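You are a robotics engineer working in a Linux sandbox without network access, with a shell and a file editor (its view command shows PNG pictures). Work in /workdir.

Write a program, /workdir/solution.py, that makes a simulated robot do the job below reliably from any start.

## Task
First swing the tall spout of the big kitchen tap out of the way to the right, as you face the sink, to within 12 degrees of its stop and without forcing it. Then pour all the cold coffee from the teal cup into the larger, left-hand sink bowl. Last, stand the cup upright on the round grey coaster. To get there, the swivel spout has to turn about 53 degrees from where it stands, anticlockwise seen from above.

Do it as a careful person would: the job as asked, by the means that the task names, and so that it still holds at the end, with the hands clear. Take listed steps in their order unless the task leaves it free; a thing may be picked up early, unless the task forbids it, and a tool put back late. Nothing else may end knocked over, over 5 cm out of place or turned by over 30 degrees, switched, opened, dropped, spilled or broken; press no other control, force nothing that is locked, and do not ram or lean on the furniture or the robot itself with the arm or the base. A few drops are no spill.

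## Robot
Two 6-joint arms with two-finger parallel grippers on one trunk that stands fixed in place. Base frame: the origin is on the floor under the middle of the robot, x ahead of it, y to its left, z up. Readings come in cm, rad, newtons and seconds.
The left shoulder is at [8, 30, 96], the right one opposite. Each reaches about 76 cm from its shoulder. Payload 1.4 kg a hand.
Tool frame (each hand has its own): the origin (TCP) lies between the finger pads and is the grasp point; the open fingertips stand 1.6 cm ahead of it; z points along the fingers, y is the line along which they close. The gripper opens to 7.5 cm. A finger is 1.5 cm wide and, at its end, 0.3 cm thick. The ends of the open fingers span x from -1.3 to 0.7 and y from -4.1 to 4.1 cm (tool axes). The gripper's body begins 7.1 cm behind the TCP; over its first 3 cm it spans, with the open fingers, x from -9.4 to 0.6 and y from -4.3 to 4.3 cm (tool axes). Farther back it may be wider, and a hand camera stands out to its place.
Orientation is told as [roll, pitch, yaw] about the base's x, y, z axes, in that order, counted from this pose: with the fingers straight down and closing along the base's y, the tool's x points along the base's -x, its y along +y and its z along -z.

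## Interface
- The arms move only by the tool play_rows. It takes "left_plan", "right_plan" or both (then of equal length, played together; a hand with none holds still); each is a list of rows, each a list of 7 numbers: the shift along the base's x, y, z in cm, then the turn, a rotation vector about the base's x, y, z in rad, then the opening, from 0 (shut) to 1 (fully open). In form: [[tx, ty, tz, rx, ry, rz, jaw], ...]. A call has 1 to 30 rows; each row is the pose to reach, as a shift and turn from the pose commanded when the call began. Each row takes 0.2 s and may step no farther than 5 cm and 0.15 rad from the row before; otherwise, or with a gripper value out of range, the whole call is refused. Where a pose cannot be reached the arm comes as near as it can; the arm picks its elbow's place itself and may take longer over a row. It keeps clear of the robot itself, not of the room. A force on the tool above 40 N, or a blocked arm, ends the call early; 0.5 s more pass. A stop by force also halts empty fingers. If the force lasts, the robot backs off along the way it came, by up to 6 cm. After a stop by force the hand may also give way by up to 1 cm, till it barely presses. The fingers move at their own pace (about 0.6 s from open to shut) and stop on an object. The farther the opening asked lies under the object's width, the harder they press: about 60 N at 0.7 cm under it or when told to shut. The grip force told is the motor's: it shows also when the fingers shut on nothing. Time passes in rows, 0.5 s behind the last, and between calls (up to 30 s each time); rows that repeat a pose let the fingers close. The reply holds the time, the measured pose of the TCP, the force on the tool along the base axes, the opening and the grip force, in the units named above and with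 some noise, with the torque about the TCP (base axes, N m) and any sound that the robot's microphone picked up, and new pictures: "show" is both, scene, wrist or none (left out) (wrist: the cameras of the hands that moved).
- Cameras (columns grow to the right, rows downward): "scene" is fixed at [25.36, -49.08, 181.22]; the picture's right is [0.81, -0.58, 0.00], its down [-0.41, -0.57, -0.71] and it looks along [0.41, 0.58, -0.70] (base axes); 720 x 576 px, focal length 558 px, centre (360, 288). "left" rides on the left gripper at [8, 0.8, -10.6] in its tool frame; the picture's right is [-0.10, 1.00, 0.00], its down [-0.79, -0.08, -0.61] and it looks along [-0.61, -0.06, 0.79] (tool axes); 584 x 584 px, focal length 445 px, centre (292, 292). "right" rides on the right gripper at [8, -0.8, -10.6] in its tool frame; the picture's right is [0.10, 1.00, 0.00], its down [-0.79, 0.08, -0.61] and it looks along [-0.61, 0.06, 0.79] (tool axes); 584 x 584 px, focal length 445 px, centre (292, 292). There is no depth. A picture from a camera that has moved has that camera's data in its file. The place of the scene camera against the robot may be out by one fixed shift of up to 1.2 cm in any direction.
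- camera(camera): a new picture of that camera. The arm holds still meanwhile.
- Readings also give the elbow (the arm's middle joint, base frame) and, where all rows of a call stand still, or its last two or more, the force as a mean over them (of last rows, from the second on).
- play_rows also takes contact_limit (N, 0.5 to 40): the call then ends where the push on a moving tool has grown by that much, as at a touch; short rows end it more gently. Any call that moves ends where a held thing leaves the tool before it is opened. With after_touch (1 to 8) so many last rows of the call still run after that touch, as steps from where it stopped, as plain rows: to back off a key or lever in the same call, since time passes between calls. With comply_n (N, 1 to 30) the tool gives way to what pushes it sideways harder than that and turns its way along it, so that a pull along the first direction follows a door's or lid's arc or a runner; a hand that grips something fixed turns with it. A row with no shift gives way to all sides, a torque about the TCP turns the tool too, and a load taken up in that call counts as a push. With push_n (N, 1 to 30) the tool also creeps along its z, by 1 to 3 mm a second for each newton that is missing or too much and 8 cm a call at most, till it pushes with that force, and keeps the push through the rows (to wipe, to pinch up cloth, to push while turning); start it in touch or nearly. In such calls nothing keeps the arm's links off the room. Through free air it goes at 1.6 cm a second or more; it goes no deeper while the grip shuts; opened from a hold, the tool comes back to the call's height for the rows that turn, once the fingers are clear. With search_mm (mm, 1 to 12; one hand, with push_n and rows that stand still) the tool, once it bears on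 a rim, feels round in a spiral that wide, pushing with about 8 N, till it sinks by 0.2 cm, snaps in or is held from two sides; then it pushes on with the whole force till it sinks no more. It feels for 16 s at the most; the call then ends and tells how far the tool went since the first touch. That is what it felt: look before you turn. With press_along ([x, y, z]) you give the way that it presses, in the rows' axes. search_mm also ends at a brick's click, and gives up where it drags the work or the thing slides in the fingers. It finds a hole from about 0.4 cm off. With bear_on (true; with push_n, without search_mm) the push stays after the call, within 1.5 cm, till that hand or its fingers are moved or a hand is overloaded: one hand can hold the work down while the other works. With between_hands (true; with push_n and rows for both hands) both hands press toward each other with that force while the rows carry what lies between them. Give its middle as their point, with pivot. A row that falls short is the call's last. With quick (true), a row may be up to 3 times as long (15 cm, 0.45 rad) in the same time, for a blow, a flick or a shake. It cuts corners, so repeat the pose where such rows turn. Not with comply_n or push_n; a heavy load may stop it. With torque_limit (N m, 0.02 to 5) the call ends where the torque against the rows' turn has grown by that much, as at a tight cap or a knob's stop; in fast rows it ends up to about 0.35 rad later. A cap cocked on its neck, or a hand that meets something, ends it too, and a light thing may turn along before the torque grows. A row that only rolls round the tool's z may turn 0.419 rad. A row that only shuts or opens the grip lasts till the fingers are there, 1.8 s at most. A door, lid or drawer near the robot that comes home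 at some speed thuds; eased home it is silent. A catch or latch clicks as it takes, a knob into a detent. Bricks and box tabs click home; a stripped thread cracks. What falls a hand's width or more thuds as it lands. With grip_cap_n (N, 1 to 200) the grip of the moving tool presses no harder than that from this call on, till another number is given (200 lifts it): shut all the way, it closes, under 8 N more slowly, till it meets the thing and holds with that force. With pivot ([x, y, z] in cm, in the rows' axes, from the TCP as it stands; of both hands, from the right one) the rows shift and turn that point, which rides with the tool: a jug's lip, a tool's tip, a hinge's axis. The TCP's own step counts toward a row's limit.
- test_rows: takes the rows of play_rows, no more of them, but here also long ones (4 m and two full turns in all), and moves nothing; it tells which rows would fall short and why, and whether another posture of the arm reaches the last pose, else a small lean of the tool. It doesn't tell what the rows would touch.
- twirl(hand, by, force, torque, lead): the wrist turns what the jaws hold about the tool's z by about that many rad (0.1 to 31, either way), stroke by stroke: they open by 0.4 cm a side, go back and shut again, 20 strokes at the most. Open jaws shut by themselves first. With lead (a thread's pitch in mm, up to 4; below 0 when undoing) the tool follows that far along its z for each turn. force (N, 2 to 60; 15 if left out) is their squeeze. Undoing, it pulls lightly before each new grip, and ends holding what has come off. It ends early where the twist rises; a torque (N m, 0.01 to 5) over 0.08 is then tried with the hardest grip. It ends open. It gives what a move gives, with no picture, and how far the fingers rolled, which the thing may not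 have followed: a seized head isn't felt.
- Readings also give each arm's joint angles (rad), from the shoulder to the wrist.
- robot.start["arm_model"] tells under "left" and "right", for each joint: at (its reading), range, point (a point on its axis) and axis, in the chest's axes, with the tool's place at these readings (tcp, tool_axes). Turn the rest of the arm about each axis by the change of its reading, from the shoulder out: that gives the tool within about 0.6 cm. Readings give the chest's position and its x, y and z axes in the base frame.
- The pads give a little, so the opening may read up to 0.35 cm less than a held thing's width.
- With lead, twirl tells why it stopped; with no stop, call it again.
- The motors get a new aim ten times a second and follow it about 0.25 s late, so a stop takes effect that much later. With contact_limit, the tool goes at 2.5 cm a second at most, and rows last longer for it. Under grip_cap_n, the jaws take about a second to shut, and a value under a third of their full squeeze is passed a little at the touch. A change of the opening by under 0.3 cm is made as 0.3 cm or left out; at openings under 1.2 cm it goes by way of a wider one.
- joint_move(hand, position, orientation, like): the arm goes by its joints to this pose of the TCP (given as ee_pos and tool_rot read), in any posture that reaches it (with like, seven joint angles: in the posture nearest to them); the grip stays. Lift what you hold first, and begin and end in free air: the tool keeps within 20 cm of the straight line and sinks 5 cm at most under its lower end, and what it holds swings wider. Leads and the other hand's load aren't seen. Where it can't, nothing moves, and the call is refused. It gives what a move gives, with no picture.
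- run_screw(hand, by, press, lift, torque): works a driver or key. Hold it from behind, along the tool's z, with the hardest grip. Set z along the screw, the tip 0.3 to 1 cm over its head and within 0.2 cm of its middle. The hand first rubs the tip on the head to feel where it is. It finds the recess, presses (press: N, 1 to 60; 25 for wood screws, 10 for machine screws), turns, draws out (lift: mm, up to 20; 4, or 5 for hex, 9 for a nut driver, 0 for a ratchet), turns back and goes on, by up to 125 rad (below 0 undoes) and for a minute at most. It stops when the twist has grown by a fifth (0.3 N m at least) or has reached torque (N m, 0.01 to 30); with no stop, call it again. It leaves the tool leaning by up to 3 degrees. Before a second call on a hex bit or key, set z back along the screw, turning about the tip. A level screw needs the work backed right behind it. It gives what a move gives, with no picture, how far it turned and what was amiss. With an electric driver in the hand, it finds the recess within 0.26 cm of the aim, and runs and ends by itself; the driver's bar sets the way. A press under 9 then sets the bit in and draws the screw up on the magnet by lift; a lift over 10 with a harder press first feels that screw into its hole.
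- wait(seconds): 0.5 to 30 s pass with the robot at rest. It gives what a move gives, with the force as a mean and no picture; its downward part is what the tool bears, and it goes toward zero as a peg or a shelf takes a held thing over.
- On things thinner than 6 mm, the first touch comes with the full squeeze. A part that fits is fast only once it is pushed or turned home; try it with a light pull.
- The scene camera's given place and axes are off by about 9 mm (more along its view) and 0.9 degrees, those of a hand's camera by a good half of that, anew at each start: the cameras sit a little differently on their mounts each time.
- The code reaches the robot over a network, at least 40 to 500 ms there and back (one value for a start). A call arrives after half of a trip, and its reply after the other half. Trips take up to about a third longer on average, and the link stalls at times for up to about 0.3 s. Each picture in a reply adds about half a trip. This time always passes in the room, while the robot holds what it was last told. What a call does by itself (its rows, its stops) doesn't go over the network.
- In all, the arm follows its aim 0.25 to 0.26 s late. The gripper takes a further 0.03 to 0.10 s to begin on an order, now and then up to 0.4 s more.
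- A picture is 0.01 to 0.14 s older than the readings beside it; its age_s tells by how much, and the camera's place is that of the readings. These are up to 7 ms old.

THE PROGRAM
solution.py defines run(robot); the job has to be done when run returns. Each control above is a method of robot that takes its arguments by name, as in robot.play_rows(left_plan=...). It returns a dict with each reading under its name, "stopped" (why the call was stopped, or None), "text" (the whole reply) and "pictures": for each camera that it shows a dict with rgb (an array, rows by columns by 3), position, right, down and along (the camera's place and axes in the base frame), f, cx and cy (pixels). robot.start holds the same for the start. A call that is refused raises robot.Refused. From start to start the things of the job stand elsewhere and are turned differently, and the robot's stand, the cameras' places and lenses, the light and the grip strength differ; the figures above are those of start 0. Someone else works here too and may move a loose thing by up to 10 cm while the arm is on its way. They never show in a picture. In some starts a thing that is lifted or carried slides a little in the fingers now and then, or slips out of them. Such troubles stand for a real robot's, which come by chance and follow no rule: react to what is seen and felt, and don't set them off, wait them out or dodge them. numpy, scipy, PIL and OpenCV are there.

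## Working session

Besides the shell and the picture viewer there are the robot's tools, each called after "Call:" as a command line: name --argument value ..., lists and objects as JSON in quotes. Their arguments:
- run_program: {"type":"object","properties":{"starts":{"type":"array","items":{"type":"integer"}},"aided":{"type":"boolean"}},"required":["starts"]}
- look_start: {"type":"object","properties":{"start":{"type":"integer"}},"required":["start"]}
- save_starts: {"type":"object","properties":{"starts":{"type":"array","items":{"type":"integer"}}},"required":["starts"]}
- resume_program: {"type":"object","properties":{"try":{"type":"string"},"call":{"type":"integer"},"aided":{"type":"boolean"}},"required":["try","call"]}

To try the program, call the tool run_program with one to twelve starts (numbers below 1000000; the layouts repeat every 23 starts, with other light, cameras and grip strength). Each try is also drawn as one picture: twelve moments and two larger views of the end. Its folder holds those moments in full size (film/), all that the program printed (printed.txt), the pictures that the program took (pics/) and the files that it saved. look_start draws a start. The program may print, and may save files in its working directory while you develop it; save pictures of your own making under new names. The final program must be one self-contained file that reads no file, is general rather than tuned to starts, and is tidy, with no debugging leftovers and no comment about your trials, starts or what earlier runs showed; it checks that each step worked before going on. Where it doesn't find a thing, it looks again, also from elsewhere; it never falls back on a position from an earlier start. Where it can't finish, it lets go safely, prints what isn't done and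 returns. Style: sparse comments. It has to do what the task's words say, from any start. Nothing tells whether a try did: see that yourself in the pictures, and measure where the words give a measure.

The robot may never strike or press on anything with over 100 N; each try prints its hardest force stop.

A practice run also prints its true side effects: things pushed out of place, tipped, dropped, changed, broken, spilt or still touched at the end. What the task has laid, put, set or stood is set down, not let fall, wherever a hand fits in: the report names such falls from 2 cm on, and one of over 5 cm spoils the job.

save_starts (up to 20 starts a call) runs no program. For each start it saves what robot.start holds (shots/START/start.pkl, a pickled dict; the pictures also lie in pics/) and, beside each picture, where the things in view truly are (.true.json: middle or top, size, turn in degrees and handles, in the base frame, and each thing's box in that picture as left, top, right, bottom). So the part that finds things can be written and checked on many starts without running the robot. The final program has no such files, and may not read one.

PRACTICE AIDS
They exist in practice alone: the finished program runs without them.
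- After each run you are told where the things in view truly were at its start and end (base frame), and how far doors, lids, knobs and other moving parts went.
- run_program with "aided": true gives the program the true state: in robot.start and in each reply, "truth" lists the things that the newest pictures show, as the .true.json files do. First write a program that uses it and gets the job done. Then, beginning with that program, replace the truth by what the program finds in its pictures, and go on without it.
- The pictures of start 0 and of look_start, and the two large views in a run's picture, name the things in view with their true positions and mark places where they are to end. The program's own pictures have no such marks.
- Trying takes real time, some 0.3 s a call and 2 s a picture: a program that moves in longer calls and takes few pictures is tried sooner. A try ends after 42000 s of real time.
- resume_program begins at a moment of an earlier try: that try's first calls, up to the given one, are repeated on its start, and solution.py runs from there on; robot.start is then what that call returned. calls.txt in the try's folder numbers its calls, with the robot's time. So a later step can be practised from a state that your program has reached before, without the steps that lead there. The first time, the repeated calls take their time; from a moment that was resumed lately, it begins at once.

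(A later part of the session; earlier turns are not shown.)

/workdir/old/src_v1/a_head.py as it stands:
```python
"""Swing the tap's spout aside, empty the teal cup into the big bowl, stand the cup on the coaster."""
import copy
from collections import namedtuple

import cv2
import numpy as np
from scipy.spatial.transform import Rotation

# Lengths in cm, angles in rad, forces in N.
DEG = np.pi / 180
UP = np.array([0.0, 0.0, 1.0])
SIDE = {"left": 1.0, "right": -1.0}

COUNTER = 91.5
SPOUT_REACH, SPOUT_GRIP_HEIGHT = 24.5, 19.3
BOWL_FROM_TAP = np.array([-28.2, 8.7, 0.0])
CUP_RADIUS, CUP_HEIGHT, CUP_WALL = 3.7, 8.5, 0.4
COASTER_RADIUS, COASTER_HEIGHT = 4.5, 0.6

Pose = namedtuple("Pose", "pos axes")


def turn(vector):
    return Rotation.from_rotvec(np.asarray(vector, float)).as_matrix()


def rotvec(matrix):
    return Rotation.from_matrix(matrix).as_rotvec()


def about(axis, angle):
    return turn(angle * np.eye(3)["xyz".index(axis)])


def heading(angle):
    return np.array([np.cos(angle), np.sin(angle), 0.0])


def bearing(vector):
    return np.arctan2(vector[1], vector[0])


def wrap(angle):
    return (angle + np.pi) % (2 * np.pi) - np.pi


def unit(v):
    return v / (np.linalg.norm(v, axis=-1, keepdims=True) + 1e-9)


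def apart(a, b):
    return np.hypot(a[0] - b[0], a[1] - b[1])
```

```bash
cd /workdir && cat src/a_head.py src/b_arm.py src/c_models.py
```

```text
"""Swing the tap's spout aside, empty the teal cup into the big bowl, stand the cup on the coaster."""
import copy
import itertools
from collections import namedtuple

import cv2
import numpy as np
from scipy.spatial.transform import Rotation

# Lengths in cm, angles in rad, forces in N.
DEG = np.pi / 180
UP = np.array([0.0, 0.0, 1.0])
SIDE = {"left": 1.0, "right": -1.0}

COUNTER = 91.5
SPOUT_REACH, SPOUT_GRIP_HEIGHT = 24.5, 19.6
BOWL_FROM_TAP = np.array([-28.2, 8.7, 0.0])
CUP_RADIUS, CUP_HEIGHT, CUP_WALL = 3.7, 8.5, 0.4
COASTER_RADIUS, COASTER_HEIGHT = 4.5, 0.6

Pose = namedtuple("Pose", "pos axes")


def turn(vector):
    return Rotation.from_rotvec(np.asarray(vector, float)).as_matrix()


def rotvec(matrix):
    return Rotation.from_matrix(matrix).as_rotvec()


def about(axis, angle):
    return turn(angle * np.eye(3)["xyz".index(axis)])


def heading(angle):
    return np.array([np.cos(angle), np.sin(angle), 0.0])


def bearing(vector):
    return np.arctan2(vector[1], vector[0])


def wrap(angle):
    return (angle + np.pi) % (2 * np.pi) - np.pi


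def unit(v):
    return v / (np.linalg.norm(v, axis=-1, keepdims=True) + 1e-9)


def apart(a, b):
    return np.hypot(a[0] - b[0], a[1] - b[1])


# ---------------------------------------------------------------- arms

TOOL_DOWN = np.diag([-1.0, 1.0, -1.0])
FULL_OPENING = 7.5
UPPER_ARM, FOREARM, FOREARM_BEND, WRIST_LINK = 26.4, 25.22, 0.2403, 7.38
WRIST_IN_TOOL = np.array([-4.35, 0.0, -16.66])
JOINT_LOW = np.array([-2.55, -1.5, 0.48, -1.51, -1.51, -2.04])
JOINT_HIGH = np.array([2.55, 2.03, 3.02, 1.51, 1.51, 2.04])
STIFFNESS = np.array([80.0, 80.0, 80.0, 10.0, 10.0, 10.0]) * 100
STICTION = np.array([0.15, 0.7, 0.7, 0.45, 0.25, 0.15]) * DEG


class Stopped(Exception):
    """The robot ended a move early."""


def tool(yaw, lean, roll=0.0):
    """Tool axes: facing yaw, leaning forward from straight down, rolled about the fingers."""
    return about("z", yaw) @ about("y", -lean) @ TOOL_DOWN @ about("z", roll)


def chain(a, b):
    return Pose(a.pos + a.axes @ b.pos, a.axes @ b.axes)


def inverse(a):
    return Pose(-a.pos @ a.axes, a.axes.T)


def shifted(a, shift):
    return Pose(a.pos + shift, a.axes)


def between(a, b, t):
    return Pose(a.pos + t * (b.pos - a.pos), turn(t * rotvec(b.axes @ a.axes.T)) @ a.axes)


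def rows_needed(a, b, step, swing):
    return max(np.linalg.norm(b.pos - a.pos) / step, np.linalg.norm(rotvec(b.axes @ a.axes.T)) / swing)


class Arm:
    """Moves one arm, allowing for the sag and friction of its soft joints."""

    def __init__(self, robot, hand):
        self.robot, self.hand = robot, hand
        self.root = np.array([6.0, 30.0 * SIDE[hand], 96.0])
        self.load, self.load_at = 0.0, np.zeros(3)
        self.mount = np.zeros(3)
        self.read(robot.start)
        self.jaw = self.width
        self.restart(0.0)

    def read(self, reply):
        axes = Rotation.from_euler("xyz", reply[self.hand + "_tool_rot"]).as_matrix() @ TOOL_DOWN
        self.pose = Pose(np.array(reply[self.hand + "_ee_pos"], float), axes)
        self.width = reply[self.hand + "_gripper_width"]

    def restart(self, drag):
        """Takes the commanded pose anew from the measured one."""
        self.aim, self.angles = self.pose, self.joints(self.pose)[0]
        self.trim, self.drag = np.zeros(6), np.zeros(6) + drag
        self.sent = self.forward(self.angles + self.drag * STICTION)

    def azimuth(self, point):
        return bearing(point - self.root)

    def forward(self, q):
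        """Joints: azimuth, shoulder, elbow, wrist pitch, wrist yaw, roll."""
        slopes = np.array([q[1], q[1] + q[2] - FOREARM_BEND, q[1] + q[2] + q[3]])
        links = np.array([UPPER_ARM, FOREARM, WRIST_LINK])
        wrist = np.array([2.0 + links @ np.sin(slopes), 0.0, links @ np.cos(slopes)])
        swing = about("z", q[0])
        axes = swing @ about("y", slopes[2] - np.pi) @ about("x", q[4]) @ TOOL_DOWN @ about("z", q[5])
        return Pose(self.root + swing @ wrist - axes @ WRIST_IN_TOOL, axes)

    def joints(self, pose):
        """Elbow-up joints for a pose or the nearest one in reach, and the room left to the nearest limit."""
        wrist = pose.pos + pose.axes @ WRIST_IN_TOOL - self.root
        local = about("z", -bearing(wrist)) @ pose.axes
        yaw = np.arcsin(np.clip(local[1, 2], -1, 1))
        pitch = np.pi + wrap(np.arctan2(local[0, 2], local[2, 2]) - np.pi)
        rest = (about("y", pitch - np.pi) @ about("x", yaw) @ TOOL_DOWN).T @ local
        out = np.hypot(wrist[0], wrist[1]) - 2.0 - WRIST_LINK * np.sin(pitch)
        rise = wrist[2] - WRIST_LINK * np.cos(pitch)
        cosine = (out ** 2 + rise ** 2 - UPPER_ARM ** 2 - FOREARM ** 2) / (2 * UPPER_ARM * FOREARM)
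        elbow = np.clip(np.arccos(np.clip(cosine, -1, 1)) + FOREARM_BEND, JOINT_LOW[2], JOINT_HIGH[2])
        bend = elbow - FOREARM_BEND
        shoulder = np.arctan2(out, rise) - np.arctan2(FOREARM * np.sin(bend), UPPER_ARM + FOREARM * np.cos(bend))
        q = np.array([bearing(wrist), shoulder, elbow, pitch - shoulder - elbow, yaw, bearing(rest[:, 0])])
        return q, min((q - JOINT_LOW).min(), (JOINT_HIGH - q).min())

    def reaches(self, *poses):
        return all(self.joints(pose)[1] > 0.08 for pose in poses)

    def sag(self, q):
        """Turn of each joint that holds the load up."""
        nudged = [self.forward(q + 1e-3 * e) for e in np.vstack([np.zeros(6), np.eye(6)])] if self.load else []
        heights = np.array([(pose.pos + pose.axes @ self.load_at)[2] for pose in nudged] or [0.0] * 7)
        return self.load * (heights[1:] - heights[0]) / 1e-3 / STIFFNESS

    def command(self, pose):
        q = self.joints(pose)[0]
        self.drag = np.clip(self.drag + (q - self.angles) / (0.5 * DEG), -1, 1)
        self.trim = self.trim * np.exp(-np.abs(q - self.angles).max() / (20 * DEG))
        self.angles = q
        return self.forward(np.clip(q + self.sag(q) + self.drag * STICTION + self.trim, JOINT_LOW, JOINT_HIGH))

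    def play(self, poses, load=None, **options):
        """Passes through the poses, a row each; the expected load changes evenly on the way."""
        path = [self.sent]
        for pose, self.load in zip(poses, np.linspace(self.load, self.load if load is None else load, len(poses) + 1)[1:]):
            start, goal = path[-1], self.command(pose)
            n = int(rows_needed(start, goal, 4.8, 0.14)) + 1
            path += [between(start, goal, (k + 1) / n) for k in range(n)]
        path.append(path[-1])
        self.aim = poses[-1]
        for part in np.array_split(np.arange(1, len(path)), (len(path) + 28) // 30):
            rows = [np.r_[path[k].pos - self.sent.pos, rotvec(path[k].axes @ self.sent.axes.T),
                          min(1.0, self.jaw / FULL_OPENING)].tolist() for k in part]
            reply = self.robot.play_rows(**{self.hand + "_plan": rows}, **options)
            self.sent = path[part[-1]]
            self.read(reply)
            if reply["stopped"]:
                self.restart(0.0)
                raise Stopped(reply["stopped"])

    def move(self, goal, step=3.0, swing=0.1, **options):
        """A straight move that starts and ends softly."""
        n = int(1.5 * rows_needed(self.aim, goal, step, swing)) + 2
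        self.play([between(self.aim, goal, (1 - np.cos(np.pi * (k + 1) / n)) / 2) for k in range(n)], **options)

    def settle(self, tolerance=0.45):
        """Trims the command till the tool is read where it is meant to be; the trim fades as the arm moves on."""
        for _ in range(3):
            if rows_needed(self.pose, self.aim, tolerance, 4 * tolerance * DEG) < 1:
                break
            self.trim = np.clip(self.trim + 0.8 * (self.angles - self.joints(self.pose)[0]), -5 * DEG, 5 * DEG)
            self.play([self.aim])

    def grip(self, opening, rows=4, **options):
        self.jaw = opening
        self.play([self.aim] * rows, **options)


# ---------------------------------------------------------------- shapes

def outline(points, radius=0.0, weight=1.0):
    """Edge rows: point, tangent, signed tube radius, weight."""
    points = np.asarray(points, float)
    rows = np.zeros((len(points), 8))
    rows[:, :3], rows[:, 3:6] = points, unit(np.gradient(points, axis=0))
    rows[:, 6], rows[:, 7] = radius, weight
    return rows


def tube(points, radius, weight=1.0):
    return np.vstack([outline(points, radius, weight), outline(points, -np.asarray(radius), weight)])


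def line(a, b, n):
    return np.linspace(a, b, 2 * n + 1)[1::2]


def arc(radius, z, n, middle=0.0, half=np.pi):
    a = line(middle - half, middle + half, n)
    return np.stack([radius * np.cos(a), radius * np.sin(a), np.full(n, z)], 1)


def rounded_box(x0, x1, y0, y1, z, corner, n):
    ring = arc(corner, z, 4 * n)
    ring[:, 0] += np.where(ring[:, 0] > 0, x1 - corner, x0 + corner)
    ring[:, 1] += np.where(ring[:, 1] > 0, y1 - corner, y0 + corner)
    sides = [line(ring[k * n - 1], ring[k * n % (4 * n)], n // 2) for k in range(1, 5)]
    return np.vstack([outline(part) for part in np.split(ring, 4) + sides])


def moved(rows, pos, axes):
    out = rows.copy()
    out[:, :3], out[:, 3:6] = rows[:, :3] @ axes.T + pos, rows[:, 3:6] @ axes.T
    return out


def tap_edges():
    """The tap over its pivot, with the spout along x."""
    a = line(0, np.pi, 24)
    bow = np.stack([SPOUT_REACH / 2 * (1 - np.cos(a)), 0 * a, 26.9 + 10.25 * np.sin(a)], 1)
    return np.vstack([tube(line([0, 0, 1.5], [0, 0, 12.3], 8), 1.95), tube(line([0, 0, 13], [0, 0, 27], 10), 1.04),
                      tube(bow, 1.04), outline(arc(1.6, 17.45, 12) + [SPOUT_REACH, 0, 0]),
                      tube(line([SPOUT_REACH, 0, 25.8], [SPOUT_REACH, 0, 17.45], 12), line(1.12, 1.63, 12), 1.5)])


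def sink_edges():
    """Both bowls and the tap's foot, from the tap's pivot; x points to the wall."""
    return np.vstack([rounded_box(-49.5, -6.7, -12.2, 29.7, -4, 12, 10), rounded_box(-49.5, -11.8, -42.7, -14.6, -4, 9, 6),
                      outline(line([-49.8, 20, 0], [-49.8, -33, 0], 16)), outline(line([-58.2, 40, -1], [-58.2, -40, -1], 16)),
                      tube(line([0, 0, 1.5], [0, 0, 12.3], 6), 1.95), tube(line([0, 0, 13], [0, 0, 27], 6), 1.04)])


def finger_edges(width):
    """Both fingers in the tool frame."""
    rows = []
    for side in (1, -1):
        for a, b, n in (((0.85, 0.14, 1.4), (0.85, 0.64, -1.45), 6), ((0.85, 0.64, -1.45), (0.85, 1.7, -4), 12),
                        ((-0.55, 0, 1.4), (-3.52, 0, -2.8), 14), ((0.85, 0.17, 1.4), (0.85, 0.17, -4.5), 8)):
            rows.append(outline((line(a, b, n) + [0, width / 2, 0]) * [1, side, 1]))
    return np.vstack(rows)


def gripper_hulls(width):
    finger = np.array([[0.9, 0.3, 1.6], [-0.6, 0, 1.6], [0.9, 0.7, -1.4], [0.9, 2.6, -6], [0.9, 0, -7], [-7, 0, -7]])
    finger = finger + [0, width / 2, 0]
    return finger, finger * [1, -1, 1], np.array([[0.9, y, z] for y in (-7, 7) for z in (-6.1, -9.5)])
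```

```bash
cd /workdir && cat src/d_view.py src/e_find.py src/shim.py; ls runs | tail -30; cat rep.sh show.py
```

```text
# ---------------------------------------------------------------- pictures

Shape = namedtuple("Shape", "edges spots tint", defaults=(None, None))
Fit = namedtuple("Fit", "pos yaw skew edges fill")


class View:
    """A picture in which known shapes are sought.

    A placing has seven numbers: position, yaw, and the skew, the small turn about the anchor
    by which the camera truly stands off its given pose.
    """

    def __init__(self, picture, anchor=None, shift=0.0):
        self.pos = np.array(picture["position"], float) + shift
        self.axes = np.array([picture["right"], picture["down"], picture["along"]], float)
        self.f, self.centre = picture["f"], np.array([picture["cx"], picture["cy"]]) - 0.5
        self.anchor, self.skew = (self.pos, 0.8 * DEG) if anchor is None else (anchor, 3 * DEG)
        r, g, b = cv2.split(np.log(cv2.GaussianBlur(np.asarray(picture["rgb"], np.float32), (0, 0), 0.9) + 25))
        self.colour = np.dstack([(r + g + b) / 3, 1.5 * (r - g), 0.75 * (r + g) - 1.5 * b])
        gx, gy = (cv2.Sobel(self.colour, cv2.CV_32F, *d, scale=0.125) for d in ((1, 0), (0, 1)))
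        self.tensor = np.dstack([(gx * gx - gy * gy).sum(2), 2 * (gx * gy).sum(2), (gx * gx + gy * gy).sum(2)])
        self.free = np.ones(r.shape, np.float32)

    def within(self, frame):
        """The same view, told in another frame."""
        view = copy.copy(self)
        view.pos, view.anchor = (self.pos - frame.pos) @ frame.axes, (self.anchor - frame.pos) @ frame.axes
        view.axes = self.axes @ frame.axes
        return view

    def levelled(self, skew):
        """The same view, with a skew taken out."""
        view = copy.copy(self)
        view.pos, view.axes = self.anchor + turn(skew) @ (self.pos - self.anchor), self.axes @ turn(-skew)
        return view

    def pixels(self, local):
        return self.centre + self.f * local[..., :2] / np.maximum(local[..., 2:], 0.5)

    def project(self, points):
        return self.pixels((points - self.pos) @ self.axes.T)

    def hide(self, points, margin=4):
        hull = cv2.convexHull(self.project(points).clip(-5000, 5000).astype(np.int32))
        cv2.fillConvexPoly(self.free, hull, 0.0)
        cv2.polylines(self.free, [hull], True, 0.0, 2 * margin)

    def sample(self, image, uv):
        flat = uv.reshape(-1, 2).astype(np.float32)
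        rows = np.pad(flat, ((0, -len(flat) % 1024), (0, 0))).reshape(-1, 1024, 2)
        out = cv2.remap(image, rows, None, cv2.INTER_LINEAR).reshape(-1, *image.shape[2:])
        return out[:len(flat)].reshape(uv.shape[:-1] + image.shape[2:])

    def frames(self, placings):
        """Origins and transposed axes of placings, in the camera's frame."""
        seen = self.axes @ turn(-placings[:, 4:])
        origin = (seen @ (placings[:, :3] - self.anchor)[..., None])[..., 0] + self.axes @ (self.anchor - self.pos)
        axes = seen @ turn(placings[:, 3:4] * UP)
        return origin[:, None].astype(np.float32), axes.transpose(0, 2, 1).astype(np.float32)

    def spots(self, points, placings):
        origin, axes = self.frames(placings)
        return self.pixels(points[:, :3].astype(np.float32) @ axes + origin)

    def contour(self, edges, placings):
        """Pixels and pixel normals of the edges, for each placing."""
        origin, axes = self.frames(placings)
        edges = edges.astype(np.float32)
        points, along, radius = edges[:, :3] @ axes + origin, edges[:, 3:6] @ axes, edges[:, 6:7]
        if radius.any():
            across = np.cross(along, points)
            ratio = np.minimum(radius ** 2 / (across ** 2).sum(-1, keepdims=True), 0.9)
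            sideways = np.sign(radius) * np.sqrt(ratio * (1 - ratio))
            points = points + sideways * across - ratio * np.cross(across, along)
        step = unit(along[..., :2] * points[..., 2:] - points[..., :2] * along[..., 2:])
        return self.pixels(points), np.stack([-step[..., 1], step[..., 0]], -1)

    def in_sight(self, shape, pos, yaw):
        """The part of a shape that this view would show at a place."""
        placing = np.r_[pos, yaw, 0, 0, 0][None]
        free = cv2.erode(self.free, np.ones((9, 9), np.uint8), borderValue=0)
        edges = self.sample(free, self.contour(shape.edges, placing)[0][0]) > 0.5
        spots = self.sample(free, self.spots(shape.spots, placing)[0]) > 0.5
        return Shape(shape.edges[edges], shape.spots[spots], shape.tint) if min(edges.sum(), spots.sum()) > 8 else None

    def directions(self, blur):
        field = self.tensor[..., :2] / (self.tensor[..., 2:] + 0.025 ** 2) * self.free[..., None]
        return cv2.GaussianBlur(field, (0, 0), blur) * np.float32(max(1.0, blur / 1.5) ** 0.7)

    def support(self, field, edges, placings):
        """How well the picture's edges run along the given ones, from -1 to 1."""
        uv, n = self.contour(edges, placings)
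        seen = self.sample(field, uv)
        fit = seen[..., 0] * (n[..., 0] ** 2 - n[..., 1] ** 2) + 2 * seen[..., 1] * n[..., 0] * n[..., 1]
        return fit @ edges[:, 7] / edges[:, 7].sum()

    def fill(self, tint, spots, placings):
        """How well a tint from -1 to 1 agrees with the signs of the spots' weights."""
        return self.sample(tint, self.spots(spots, placings)) @ spots[:, 3] / np.abs(spots[:, 3]).sum()

    def slopes(self, edges, placing, sigma):
        """Pixels by which each edge moves across itself for one sigma of each number."""
        uv, n = self.contour(edges, placing + 0.02 * np.vstack([0 * sigma, np.diag(sigma)]))
        return ((uv[1:] - uv[0]) * n[0]).sum(-1).T / 0.02

    def refine(self, edges, placing, guess, sigma):
        for span in (5, 4, 3, 2, 2):
            uv, n = (a[0] for a in self.contour(edges, placing[None]))
            steps = np.linspace(-span, span, 25)
            probes = uv[:, None] + steps[:, None] * n[:, None]
            t = self.sample(self.tensor, probes)
            across = t[..., 0] * (n[:, :1] ** 2 - n[:, 1:] ** 2) + 2 * t[..., 1] * n[:, :1] * n[:, 1:]
            strength = np.sqrt(np.maximum(across, 0)) * self.sample(self.free, probes)
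            inner = strength[:, 1:-1]
            peak = inner * (inner >= strength[:, :-2]) * (inner >= strength[:, 2:])
            merit = peak / (peak + 0.04) * np.exp(-(steps[1:-1] / span) ** 2)
            offset, trust = steps[1:-1][merit.argmax(1)], merit.max(1) * edges[:, 7]
            slopes, step = self.slopes(edges, placing, sigma), np.zeros(7)
            for scale in (span, span / 2, span / 3, span / 3):
                w = 0.5 * trust / (1 + ((slopes @ step - offset) / scale) ** 2) ** 2
                step = np.linalg.solve(slopes.T @ (slopes * w[:, None]) + np.eye(7),
                                       slopes.T @ (w * offset) - (placing - guess) / sigma)
            placing = placing + step * sigma
        return placing

    def locate(self, shape, pos, spread, yaw=0.0, yaw_spread=1e-3, skew=None, tries=4000):
        """The best placing of a shape near a guess: many random ones, of which the best climb uphill."""
        random = np.random.default_rng(0)
        guess = np.r_[pos, yaw, 0, 0, 0]
        sigma = np.r_[spread, yaw_spread, np.ones(3) * (self.skew if skew is None else skew)]
        tint = shape.tint(self) * self.free if shape.tint else None

        def merit(placings, field):
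            total = self.support(field, shape.edges, placings) - 0.004 * (((placings - guess) / sigma) ** 2).sum(1)
            return total + 0.6 * self.fill(tint, shape.spots, placings) if shape.tint else total

        pool = guess + sigma * random.standard_normal((tries, 7))
        field = self.directions(4.0)
        merits = np.concatenate([merit(part, field) for part in np.array_split(pool, tries // 1000)])
        for keep, blur in ((60, 4.0), (50, 3.0), (30, 3.0), (20, 2.0), (12, 2.0), (8, 1.2), (6, 1.2)):
            pool, field = pool[np.argsort(-merits)[:keep]], self.directions(blur)
            slopes = self.slopes(shape.edges, pool[0], sigma) / blur
            shake = np.linalg.cholesky(np.linalg.inv(slopes.T @ slopes / len(slopes) + 4 * np.eye(7)))
            brood = pool[:, None] + sigma * (random.standard_normal((keep, 40, 7)) @ shake.T)
            brood[:, 0] = pool
            merits = merit(brood.reshape(-1, 7), field).reshape(keep, -1)
            pool, merits = brood[np.arange(keep), merits.argmax(1)], merits.max(1)
        pool, field = np.array([self.refine(shape.edges, p, guess, sigma) for p in pool]), self.directions(0.7)
        best = pool[merit(pool, field).argmax()][None]
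        fill = self.fill(tint, shape.spots, best)[0] if shape.tint else 0.0
        return Fit(best[0, :3], best[0, 3], best[0, 4:], self.support(field, shape.edges, best)[0], fill)


def balanced(view):
    """Lightness, redness and yellowness against those of the counter, which fills most of a view."""
    usual = np.percentile(view.colour[::4, ::4][view.free[::4, ::4] > 0], 60, axis=0)
    return cv2.split(view.colour - usual.astype(np.float32))


def teal(view):
    _, red, yellow = balanced(view)
    return np.clip(np.minimum.reduce([-red - 0.18, 0.5 * (0.2 - yellow), yellow - 1.3 * red + 0.2]) / 0.1, -1, 1)


def grey(view):
    light, red, yellow = balanced(view)
    return np.clip(np.minimum.reduce([-red - 0.5 * yellow - 0.1, 1.5 * (red + 0.3), 0.5 * (light + 0.7)]) / 0.12, -1, 1)


def streaked(view):
    return view.directions(1.5)[..., 0]


def weighted(points, weight):
    return np.c_[points, np.full(len(points), weight / len(points))]


def cup_shape(front=1.0):
    """A cup over the middle of its foot, seen from x."""
    edges = [outline(arc(CUP_RADIUS, CUP_HEIGHT - 0.1, 28)), outline(arc(CUP_RADIUS - CUP_WALL, CUP_HEIGHT, 28)),
             tube(line([0, 0, 0.8], [0, 0, CUP_HEIGHT], 12), CUP_RADIUS, 1.5), outline(arc(CUP_RADIUS - 0.1, 0.1, 12, 0, 1.1))]
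    wall = np.vstack([arc(CUP_RADIUS, z, 7, 0, front) for z in (1.5, 3.5, 5.5, 7.3)])
    beside = np.array([[0, y, z] for y in (-5.5, -4.6, 4.6, 5.5) for z in (1, 3, 5, 7, 9)])
    above = np.array([[x, y, z] for x, z in ((0, CUP_HEIGHT + 0.4), (-CUP_RADIUS, CUP_HEIGHT + 1.2)) for y in (-2, 0, 2)])
    return Shape(np.vstack(edges), np.vstack([weighted(wall, 1), weighted(beside, -0.5), weighted(above, -0.5)]), teal)


def near_cup_shape():
    """A cup seen from beside its rim, as it is when in the fingers."""
    return cup_shape(0.6)._replace(edges=np.vstack([
        outline(arc(CUP_RADIUS - 0.05, CUP_HEIGHT - 0.05, 20, 0, 1.1)), outline(arc(CUP_RADIUS - 0.25, 0.1, 20, 0, 1.1)),
        tube(line([0, 0, 0.8], [0, 0, CUP_HEIGHT - 0.3], 14), CUP_RADIUS)]))


def coaster_shape():
    inside = np.vstack([arc(r, COASTER_HEIGHT, n) for r, n in ((1, 4), (2.5, 10), (3.8, 16))])
    around = np.vstack([arc(r, 0, 20) for r in (5.4, 6.4)])
    edges = [outline(arc(COASTER_RADIUS, COASTER_HEIGHT, 40)), outline(arc(COASTER_RADIUS, 0, 12, 0, 1.2))]
    return Shape(np.vstack(edges), np.vstack([weighted(inside, 1), weighted(around, -1)]), grey)


def tap_shape():
    head = np.vstack([arc(0.8, z, 7) for z in np.arange(18.0, 26.0)]) + [SPOUT_REACH, 0, 0]
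    return Shape(tap_edges(), weighted(head, 1), streaked)


CUP, NEAR_CUP, COASTER = cup_shape(), near_cup_shape(), coaster_shape()
TAP, SINK = tap_shape(), Shape(sink_edges())


def find_round(view, shape, guess, spread):
    """A cup or coaster on the counter, sought twice as its outline depends on the side it is seen from."""
    for reach, tries in ((spread, 8000 if spread > 3 else 3000), (1.0, 1000)):
        guess = np.r_[guess[:2], COUNTER]
        fit = view.locate(shape, guess, [reach, reach, 0.7], bearing(view.pos - guess), tries=tries)
        guess = fit.pos
    return fit


def find_cup(view, guess, spread):
    fit = find_round(view, CUP, guess, spread)
    return fit if fit.edges > 0.3 and fit.fill > 0.3 else None


def find_coaster(view, guess, spread):
    fit = find_round(view, COASTER, guess, spread)
    return fit if fit.edges > 0.45 and fit.fill > 0.1 and fit.edges + fit.fill > 0.75 else None


def find_sink(view):
    fit = view.locate(SINK, [90, 0, COUNTER], [15, 20, 0.8], 0.0, 4 * DEG, tries=16000)
    return fit if fit.edges > 0.2 else None


def find_tap(view, guess, spread, yaw, yaw_spread):
    fit = view.locate(TAP, np.r_[guess[:2], COUNTER], [spread, spread, 0.7], yaw, yaw_spread, tries=12000)
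    return fit if fit.edges > 0.35 and fit.fill > 0.35 and abs(fit.yaw - yaw) < 3 * yaw_spread else None


def cup_hull():
    return np.vstack([arc(CUP_RADIUS, z, 24) for z in (0, CUP_HEIGHT)])


def find_handle(view, cup):
    """Direction in which the cup's handle points."""
    view = view.levelled(cup.skew)
    loop = np.vstack([line([4, 0, 6.8], [6.4, 0, 6.8], 5), line([6.8, 0, 6.4], [6.8, 0, 2.6], 5),
                      line([6.4, 0, 2.2], [4, 0, 2.2], 5)])
    edges = np.vstack([tube(part, 0.5) for part in np.split(loop, 3)])
    body = copy.copy(view)
    body.free = view.free.copy()
    body.hide(cup.pos + cup_hull())
    angles = np.arange(0, 360, 4) * DEG
    placings = np.array([np.r_[cup.pos, angle, 0, 0, 0] for angle in angles])
    front = np.cos(angles - bearing(view.pos - cup.pos)) > 0
    merit = np.where(front, *(v.support(v.directions(1.5), edges, placings) for v in (view, body)))
    merit += view.fill(teal(view) * body.free, weighted(loop, 1), placings)
    return angles[merit.argmax()]


def find_held(view, frame, spread):
    """How a cup at the fingers lies in the frame where it is expected, or None."""
    view = view.within(frame)
    view.free = np.ones_like(view.free)
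    shape = view.in_sight(NEAR_CUP, np.zeros(3), bearing(view.pos))
    fit = shape and view.locate(shape, np.zeros(3), spread, bearing(view.pos), skew=np.array([4, 4, 0.5]) * DEG)
    if not fit or fit.edges < 0.25 or fit.fill < 0.3:
        return None
    return Pose(view.anchor + turn(-fit.skew) @ (fit.pos - view.anchor), turn(-fit.skew))


def find_covered(view, guess):
    """The part of the coaster that shows round the cup."""
    yaw = bearing(view.pos - guess)
    shape = view.in_sight(COASTER, guess, yaw)
    fit = shape and view.locate(shape, guess, [1.2, 1.2, 0.3], yaw, skew=DEG, tries=2000)
    return fit if fit and fit.edges > 0.35 and fit.fill > 0.1 else None


# ==== development only
import pickle, sys, traceback
OVERRIDE = True
_LOG, _T = [], {}
np.set_printoptions(precision=2, suppress=True, linewidth=200)


def _truth(r):
    for t in r.get("truth") or []:
        _T[t["name"]] = t


def _true(kind):
    t = _T.get({"cup": "teal coffee cup", "coaster": "slate coaster", "covered": "slate coaster", "tap": "swivel spout", "sink": "swivel spout"}[kind])
    if not t: return None
    if kind == "cup": return np.r_[(np.array(t["centre"]) - 1.8 * heading(t["yaw"] * DEG))[:2], COUNTER], t["yaw"] * DEG
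    if kind in ("coaster", "covered"): return np.r_[t["centre"][:2], COUNTER], 0.0
    return np.array(t["pivot"]), (204 + t["now"]) * DEG if kind == "tap" else 0.0


class _Robot:
    def __init__(self, robot):
        self.r, self.start, self.Refused, self.n = robot, robot.start, robot.Refused, 0
        _truth(robot.start)

    def __getattr__(self, name):
        def call(**kw):
            r = getattr(self.r, name)(**kw)
            self.n += 1
            _truth(r)
            if r.get("stopped"): print("   STOPPED", self.n, r["stopped"])
            for l in r["text"].split("\n"):
                if any(w in l for w in ("sound", "heard", "thud", "click")): print("   ", l)
            self.last = r
            return r
        return call


def _caller():
    skip = ("run", "<module>", "call", "work", "pour_and_stand", "init2", "note", "play2", "_caller", "look", "look_at", "move")
    return "/".join([f.name for f in traceback.extract_stack() if f.filename == _caller.__code__.co_filename and f.name not in skip][-3:])


def _wrap():
    g = globals()
    look, scene, play, locate = Job.look, Job.scene, Arm.play, View.locate

    def note(job, arm):
        _LOG.append(dict(n=job.robot.n, who=_caller(), cam=arm.hand if arm else "scene", truth=copy.deepcopy(_T),
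                         fresh=[t["name"] for t in job.robot.last.get("truth") or []],
                         pic={k: v for k, v in job.robot.last["pictures"][arm.hand if arm else "scene"].items() if k != "rgb"},
                         pose=arm and tuple(arm.pose), mount=arm and arm.mount.copy(), width=arm and arm.width,
                         held=job.held and tuple(job.held), seen=job.seen and tuple(job.seen), side=job.side, sink=job.sink and tuple(job.sink), calls=[]))
        c = _T.get("teal coffee cup")
        if job.held and c and "teal coffee cup" in _LOG[-1]["fresh"]:
            h = chain(arm.pose if arm else job.left.pose, job.held)
            print("   true cup", c["centre"], "tilt", c["tilt"], c["foot_top_z"], "yaw", c["yaw"], "w", job.left.width, "thought", "%.0f" % (tilt(h) / DEG),
                  "off", h.pos + h.axes @ RIM / 2 - (np.array(c["centre"]) - 1.8 * heading(c["yaw"] * DEG)))
    init = View.__init__

    def init2(self, *a, **kw):
        init(self, *a, **kw)
        f = sys._getframe(1).f_locals
        self.tag = f["self"].robot.n
        note(f["self"], f.get("arm"))
    View.__init__ = init2

    def play2(self, poses, *a, **kw):
        room = min(self.joints(p)[1] for p in poses)
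        try:
            play(self, poses, *a, **kw)
        finally:
            r = self.robot.last
            print("  ", self.robot.n, "t%.0f" % r["time"], _caller(), self.hand, self.aim.pos.round(1), "err", self.pose.pos - self.aim.pos,
                  (rotvec(self.pose.axes @ self.aim.axes.T) / DEG).round(1), "w", self.width, "F", r[self.hand + "_contact_force"],
                  "trim", (self.trim / DEG).round(1), "ROOM %.2f" % room if room < 0.03 else "")
    Arm.play = play2

    def locate2(self, *a, **kw):
        g["_fit"] = locate(self, *a, **kw)
        g["_drawn"] = self.contour(a[0].edges, np.r_[_fit.pos, _fit.yaw, _fit.skew][None])[0][0]
        return _fit
    View.locate = locate2

    def finder(kind):
        real = g["find_" + kind]

        def find(view, *a, **kw):
            fit = real(view, *a, **kw)
            _LOG[-1]["calls"].append((kind, a, kw, tuple(_fit), fit is not None, _drawn))
            t = _true(kind)
            line = "FIT %s #%d %s %s pos %s yaw %.1f skew %s edges %.2f fill %.2f" % (
                kind, view.tag, _LOG[-1]["cam"], "ok" if fit else "NONE", _fit.pos, _fit.yaw / DEG, (_fit.skew / DEG).round(1), _fit.edges, _fit.fill)
            if t:
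                err = _fit.pos - t[0]
                if kind == "tap":
                    err = err + SPOUT_REACH * (heading(_fit.yaw) - heading(t[1]))
                    line += " yawerr %.1f now %.1f" % (wrap(_fit.yaw - t[1]) / DEG, t[1] / DEG - 204)
                line += " ERR %s" % err
                if OVERRIDE and (not fit or np.linalg.norm(err) > (7 if _LOG[-1]["cam"] == "scene" else 3)):
                    line += " OVERRIDE"
                    fit = Fit(t[0], t[1], np.zeros(3), 1.0, 1.0)
            print(line)
            return fit
        g["find_" + kind] = find
    for kind in ("cup", "coaster", "covered", "tap", "sink"):
        finder(kind)
    handle, held, calibrate = find_handle, find_held, Job.calibrate

    def handle2(view, cup):
        h, t = handle(view, cup), _true("cup")
        print("FIT handle %.0f" % (wrap(h) / DEG), "ERR %.0f" % (wrap(h - t[1]) / DEG) if t else "")
        return t[1] if OVERRIDE and t else h

    def held2(view, frame, spread):
        p = held(view, frame, spread)
        _LOG[-1]["calls"].append(("held", (tuple(frame),), {}, tuple(_fit), p is not None, _drawn))
        print("FIT held #%d" % view.tag, "ok" if p else "NONE", "rim", p.pos + p.axes @ RIM - RIM if p else _fit.pos, (_fit.skew / DEG).round(1), "edges %.2f fill %.2f" % (_fit.edges, _fit.fill))
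        return p

    def calibrate2(self, arm):
        calibrate(self, arm)
        print("FIT mount", arm.hand, arm.mount, "edges %.2f" % _fit.edges)
    g["find_handle"], g["find_held"], Job.calibrate = handle2, held2, calibrate2


_wrap()
_run = run


def run(robot):
    import io, contextlib
    out = io.StringIO()
    with contextlib.redirect_stdout(out):
        try:
            _run(_Robot(robot))
        except Exception:
            traceback.print_exc(file=sys.stdout)
    pickle.dump(_LOG, open("log.pkl", "wb"))
    open("full.txt", "w").write(out.getvalue())
    print("\n".join(l for l in out.getvalue().split("\n") if l and (not l.startswith(("  ", "FIT")) or "STOPPED" in l or "File" in l)))
003_start0
004_start0
005_start0
006_start0
006_start4
007_start0
007_start4
008_start1
008_start2
009_start11
009_start12
009_start13
009_start14
009_start3
009_start5
009_start6
009_start7
009_start8
009_start9
010_start11
010_start14
010_start15
010_start16
010_start17
010_start18
010_start19
010_start20
010_start21
010_start22
010_start7
#!/bin/sh
# rep.sh pattern runs...
p="$1"; shift
for r in "$@"; do echo "== $r"; grep -E "$p" $r/full.txt | sed 's/ F \[.*trim \[[^]]*\]//' | cut -c1-175; done
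from lib import *
# show.py cols scale filter runs...
ims=[]
for r in sys.argv[4:]:
    for e in entries(r):
        if any(k in e['who']+':'+e['cam']+':'+','.join(c[0] for c in e['calls'])+'#%d;'%e['n'] for k in sys.argv[3].split('|')): ims.append(drawn(e))
grid(ims,int(sys.argv[1]),'v/a.png',float(sys.argv[2]))
```

```bash
cd /workdir && ./rep.sh 'FIT held|true cup|Taking|STOPPED|thud|sound' runs/010_start11 runs/010_start17 runs/010_start19 runs/010_start21 runs/010_start22
```

```text
== runs/010_start11
FIT held #32 ok rim [ 0.23  0.43 -0.36] [ 1.  -0.4  0. ] edges 0.79 fill 0.88
FIT held #34 ok rim [ 0.1   0.16 -0.27] [-1.1  0.9  0.1] edges 0.71 fill 0.86
   true cup [47.5, 46.0, 98.7] tilt 2 [94.3, 103.2] yaw 62.0 w 1.01 thought 1 off [-0.12 -0.31 -0.31]
FIT held #37 ok rim [-0.07 -0.04  0.08] [-0.3  1.  -0. ] edges 0.76 fill 0.98
   true cup [62.6, 14.7, 100.1] tilt 9 [95.0, 105.3] yaw 21.0 w 0.78 thought 1 off [-0.72  0.32 -0.51]
FIT held #41 ok rim [-0.1  -0.03  0.04] [-0.9  7.3  0.1] edges 0.75 fill 0.99
   true cup [65.6, 16.4, 103.3] tilt 107 [95.8, 110.8] yaw 28.0 w 0.7 thought 108 off [0.91 0.34 0.55]
FIT held #45 ok rim [-0.16  0.05  0.03] [-0.8  3.5  0. ] edges 0.83 fill 0.96
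   true cup [24.2, 63.5, 101.3] tilt 8 [96.3, 106.3] yaw 77.0 w 0.6 thought 12 off [-0.09 -1.29  0.85]
FIT held #49 ok rim [-0.04  0.   -0.04] [-0.8  4.2  0. ] edges 0.82 fill 0.90
Taking the cup anew: the cup has slid in the fingers
FIT held #67 ok rim [0.37 0.06 0.4 ] [0.3 0.3 0. ] edges 0.79 fill 0.89
FIT held #69 ok rim [-0.01  0.11  0.09] [0.5 1.6 0. ] edges 0.77 fill 0.93
FIT held #71 ok rim [-0.27  0.    0.1 ] [-0.3  1.9 -0. ] edges 0.76 fill 0.91
   true cup [50.2, 54.0, 98.9] tilt 1 [94.5, 103.3] yaw 57.0 w 1.16 thought 2 off [-0.2  -0.69 -0.15]
FIT held #74 ok rim [-0.16  0.04  0.11] [-0.1  2.9  0. ] edges 0.78 fill 0.96
   true cup [23.7, 62.4, 102.1] tilt 19 [95.9, 108.3] yaw 72.0 w 1.14 thought 22 off [ 0.17 -0.97  0.97]
FIT held #76 ok rim [ 0.05  0.13 -0.04] [0.5 1.1 0.1] edges 0.80 fill 0.99
   true cup [19.0, 61.3, 101.3] tilt 20 [95.0, 107.5] yaw 76.0 w 1.14 thought 23 off [ 0.27 -1.1   1.02]
FIT held #78 ok rim [-0.21  0.02  0.01] [-0.1  2.4 -0. ] edges 0.80 fill 0.97
   true cup [34.5, 61.0, 98.8] tilt 3 [94.2, 103.4] yaw 71.0 w 1.14 thought 0 off [ 0.09 -0.91 -0.16]
FIT held #83 ok rim [-0.19  0.07  0.06] [0.7 3.3 0. ] edges 0.73 fill 0.97
== runs/010_start17
FIT held #31 ok rim [0.23 0.44 0.1 ] [ 2.1 -1.9  0. ] edges 0.68 fill 0.98
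FIT held #33 ok rim [0.03 0.08 0.22] [ 0.5 -1.   0. ] edges 0.70 fill 0.98
   true cup [51.7, 21.1, 97.1] tilt 4 [92.5, 101.7] yaw 55.0 w 0.68 thought 3 off [-1.35  0.73  2.88]
FIT held #36 ok rim [-0.25 -0.04 -0.72] [-3.9 12.1  0.1] edges 0.26 fill 0.93
   true cup [50.9, 0.7, 97.1] tilt 11 [92.1, 102.1] yaw 50.0 w 0.68 thought 3 off [-0.42  0.24  2.48]
FIT held #40 ok rim [ 0.16 -0.03 -0.02] [-2.9  2.5  0.1] edges 0.41 fill 0.95
Taking the cup anew: the cup has slid in the fingers
FIT held #54 ok rim [ 0.36 -0.15  0.63] [-1.5  2.2  0. ] edges 0.72 fill 0.94
FIT held #56 ok rim [ 0.3  -0.12 -0.02] [ 0.7 -0.4  0. ] edges 0.69 fill 0.94
FIT held #58 ok rim [ 0.15  0.02 -0.11] [-0.5  0.2  0. ] edges 0.75 fill 0.95
   true cup [49.0, 20.3, 98.8] tilt 2 [94.4, 103.3] yaw 64.0 w 1.0 thought 2 off [-0.18  0.54  0.53]
FIT held #61 ok rim [-0.03  0.1  -0.03] [1. 1. 0.] edges 0.76 fill 0.98
   true cup [53.8, -1.4, 99.2] tilt 8 [94.4, 103.9] yaw 68.0 w 0.85 thought 0 off [-0.81  0.63  0.62]
FIT held #65 ok rim [-0.25  0.17 -0.04] [0.2 9.7 0.1] edges 0.79 fill 0.98
   true cup [63.9, -7.2, 102.0] tilt 106 [94.5, 109.5] yaw -120.0 w 0.76 thought 109 off [-1.44 -0.21  2.14]
FIT held #69 ok rim [-0.09  0.04 -0.25] [-1.6  3.5  0. ] edges 0.78 fill 0.89
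   true cup [40.0, 47.7, 101.7] tilt 10 [96.4, 106.9] yaw 115.0 w 0.65 thought 10 off [-0.71  0.15  0.22]
FIT held #73 ok rim [ 0.04 -0.05  0.27] [-1.1  2.5  0. ] edges 0.70 fill 0.82
   true cup [51.7, 36.6, 99.1] tilt 3 [94.5, 103.7] yaw 111.0 w 0.65 thought 0 off [-0.74  0.1   0.2 ]
FIT held #75 ok rim [ 0.22 -0.09  0.2 ] [-0.7  2.4  0.1] edges 0.73 fill 0.71
== runs/010_start19
FIT held #30 ok rim [-0.17 -0.18  0.59] [-1.  -0.4  0. ] edges 0.76 fill 0.92
FIT held #32 ok rim [ 0.01  0.05 -0.32] [-0.6 -1.3  0. ] edges 0.70 fill 0.92
FIT held #34 ok rim [-0.03 -0.13 -0.19] [-1.5  1.7 -0. ] edges 0.76 fill 0.98
   true cup [56.1, 25.1, 98.3] tilt 0 [94.1, 102.6] yaw -95.0 w 1.09 thought 2 off [-0.32 -0.34 -0.6 ]
FIT held #37 ok rim [0.1  0.16 0.05] [ 0.9 -1.7  0. ] edges 0.78 fill 0.97
   STOPPED 38 stopped in row 7 (left hand): the held thing left the tool; the commanded pose is now the measured one
Taking the cup anew: stopped in row 7 (left hand): the held thing left the tool; the commanded pose is now the measured one
FIT held #46 ok rim [ 0.77 -0.22  0.27] [ 0.4 -1.  -0. ] edges 0.71 fill 0.97
FIT held #48 ok rim [ 0.05 -0.07  0.28] [ 0.6 -0.5 -0. ] edges 0.77 fill 0.98
   true cup [52.5, 27.9, 98.6] tilt 1 [94.2, 103.0] yaw -95.0 w 1.2 thought 3 off [-0.11 -0.14 -0.36]
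FIT held #51 ok rim [-0.01 -0.   -0.12] [-1.2  1.   0. ] edges 0.71 fill 0.99
   true cup [55.6, 1.3, 100.2] tilt 3 [95.6, 104.8] yaw -93.0 w 1.19 thought 0 off [ 0.03  0.22 -0.52]
FIT held #55 ok rim [-0.04 -0.07 -0.11] [-1.4  1.  -0. ] edges 0.82 fill 0.83
   true cup [63.2, -4.7, 103.9] tilt 112 [96.5, 111.3] yaw -30.0 w 1.19 thought 111 off [ 2.15 -0.55  0.33]
FIT held #59 ok rim [ 0.    0.08 -0.09] [-1.   1.2  0. ] edges 0.80 fill 0.81
   true cup [50.6, 9.6, 102.7] tilt 4 [98.2, 107.3] yaw -73.0 w 1.02 thought 13 off [-0.41  0.62 -0.06]
FIT held #63 ok rim [-0.22 -0.01 -0.19] [-1.1  7.8 -0. ] edges 0.75 fill 0.97
   true cup [50.6, 9.6, 102.7] tilt 3 [98.2, 107.3] yaw -73.0 w 1.02 thought 5 off [-0.1   0.65 -0.29]
   true cup [26.1, 9.9, 102.7] tilt 13 [97.3, 108.0] yaw -82.0 w 1.02 thought 15 off [-0.02  0.8   0.05]
FIT held #66 ok rim [-0.05 -0.01 -0.02] [0.1 0.2 0. ] edges 0.77 fill 0.99
   true cup [39.5, 18.9, 99.0] tilt 2 [94.5, 103.5] yaw -74.0 w 1.02 thought 1 off [-0.14  0.33 -0.56]
FIT held #69 ok rim [-0.07 -0.02  0.03] [0.2 0.5 0. ] edges 0.67 fill 1.00
== runs/010_start21
FIT held #30 ok rim [-0.57  0.3   0.67] [ 0.3  2.7 -0. ] edges 0.71 fill 0.79
FIT held #32 ok rim [-0.71  0.33 -0.1 ] [ 0.8  0.8 -0. ] edges 0.66 fill 0.81
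FIT held #34 ok rim [-0.23  0.14 -0.02] [-1.3  4.   0. ] edges 0.72 fill 0.82
   true cup [49.0, 47.6, 98.6] tilt 2 [94.1, 103.1] yaw -30.0 w 1.08 thought 5 off [ 0.02 -1.33 -1.05]
FIT held #37 ok rim [-0.03 -0.05  0.11] [-0.3  0.1 -0. ] edges 0.75 fill 0.87
   true cup [61.2, 13.1, 100.8] tilt 7 [96.1, 105.5] yaw -70.0 w 1.08 thought 1 off [-0.24  0.3  -1.23]
FIT held #41 ok rim [ 0.18  0.01 -0.05] [0.5 0.3 0.1] edges 0.80 fill 0.97
   true cup [63.7, 17.5, 107.2] tilt 111 [99.5, 114.8] yaw 62.0 w 1.08 thought 111 off [ 1.91  0.63 -3.14]
FIT held #45 ok rim [-0.07 -0.08  0.08] [-1.5  0.9 -0. ] edges 0.79 fill 0.90
   true cup [19.6, 62.2, 101.9] tilt 6 [97.1, 106.7] yaw -18.0 w 0.68 thought 24 off [ 0.8  -3.77  0.76]
FIT held #49 ok rim [-0.15  0.08 -0.14] [-1.6 15.8  0.2] edges 0.76 fill 0.85
Taking the cup anew: the cup has slid in the fingers
FIT held #63 ok rim [ 0.36 -0.11  0.08] [ 1.4  0.9 -0. ] edges 0.74 fill 0.88
FIT held #65 ok rim [-0.11  0.06  0.01] [0.5 0.1 0. ] edges 0.74 fill 0.95
   true cup [48.0, 47.1, 98.3] tilt 1 [93.9, 102.6] yaw -55.0 w 1.18 thought 5 off [ 0.49 -1.25 -0.64]
FIT held #68 ok rim [-0.03  0.02  0.04] [-0.6 -0.6  0. ] edges 0.77 fill 0.96
   true cup [35.7, 44.2, 102.9] tilt 19 [97.0, 108.7] yaw -29.0 w 1.18 thought 22 off [ 0.72 -1.4   0.09]
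FIT held #70 ok rim [ 0.06 -0.04 -0.13] [-0.8  0.1 -0. ] edges 0.78 fill 0.80
   true cup [33.4, 59.6, 99.0] tilt 4 [94.4, 103.6] yaw -21.0 w 1.18 thought 0 off [ 1.41 -1.73 -0.69]
FIT held #72 ok rim [-0.07  0.09  0.02] [0.3 1.  0.1] edges 0.77 fill 0.87
== runs/010_start22
FIT held #30 ok rim [-0.17  0.16  0.19] [-1.8 -1.9  0. ] edges 0.77 fill 0.89
FIT held #32 ok rim [-0.35  0.13  0.34] [-0.8  1.2  0.1] edges 0.73 fill 0.94
   true cup [55.4, 26.4, 98.7] tilt 4 [94.1, 103.2] yaw -81.0 w 1.08 thought 2 off [-1.11 -0.53  0.57]
FIT held #35 ok rim [0.02 0.02 0.07] [ 1.7  4.4 -0.1] edges 0.68 fill 0.95
   true cup [56.8, 1.9, 96.0] tilt 3 [91.4, 100.5] yaw -126.0 w 0.46 thought 2 off [-1.61  0.56  3.66]
FIT held #39 ok rim [-0.38 -0.02 -1.71] [-0.5  8.5  0.1] edges 0.31 fill 0.99
Taking the cup anew: the cup has slid in the fingers
FIT held #54 ok rim [-0.64  0.36  0.27] [-0.5  1.7  0. ] edges 0.72 fill 0.96
FIT held #56 ok rim [-0.1  -0.01  0.25] [-0.5  2.3  0. ] edges 0.74 fill 0.98
   true cup [55.0, 26.5, 98.6] tilt 2 [94.2, 103.1] yaw -94.0 w 1.13 thought 3 off [-0.67 -0.27  0.78]
FIT held #59 ok rim [-0.03  0.   -0.  ] [-0.4  0.4  0. ] edges 0.76 fill 0.96
   true cup [55.9, 2.6, 99.0] tilt 1 [94.6, 103.4] yaw -131.0 w 1.13 thought 0 off [-0.75 -0.05  0.9 ]
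FIT held #63 ok rim [ 0.13  0.13 -0.02] [ 0.3 -1.6  0. ] edges 0.77 fill 0.87
   true cup [65.5, -3.4, 101.1] tilt 106 [93.6, 108.6] yaw 71.0 w 1.11 thought 111 off [-0.58  1.45  3.13]
FIT held #67 ok rim [-0.04  0.06 -0.12] [-0.2  0.2  0. ] edges 0.78 fill 0.90
   true cup [28.8, 14.3, 102.4] tilt 23 [96.5, 108.3] yaw -114.0 w 1.11 thought 23 off [-0.75 -0.42  0.53]
FIT held #71 ok rim [ 0.1   0.06 -0.08] [-0.  -0.3 -0. ] edges 0.75 fill 0.98
   true cup [28.7, 11.2, 102.6] tilt 23 [96.7, 108.4] yaw -120.0 w 1.11 thought 23 off [-0.9  -0.43  0.52]
FIT held #73 ok rim [-0.03  0.    0.02] [-0.4  0.5  0. ] edges 0.80 fill 0.98
   true cup [41.4, 18.8, 98.5] tilt 2 [94.0, 102.9] yaw -117.0 w 1.11 thought 0 off [-0.64 -0.1   0.6 ]
FIT held #75 ok rim [ 0.    0.03 -0.  ] [-0.4  0.5  0. ] edges 0.75 fill 1.00
```

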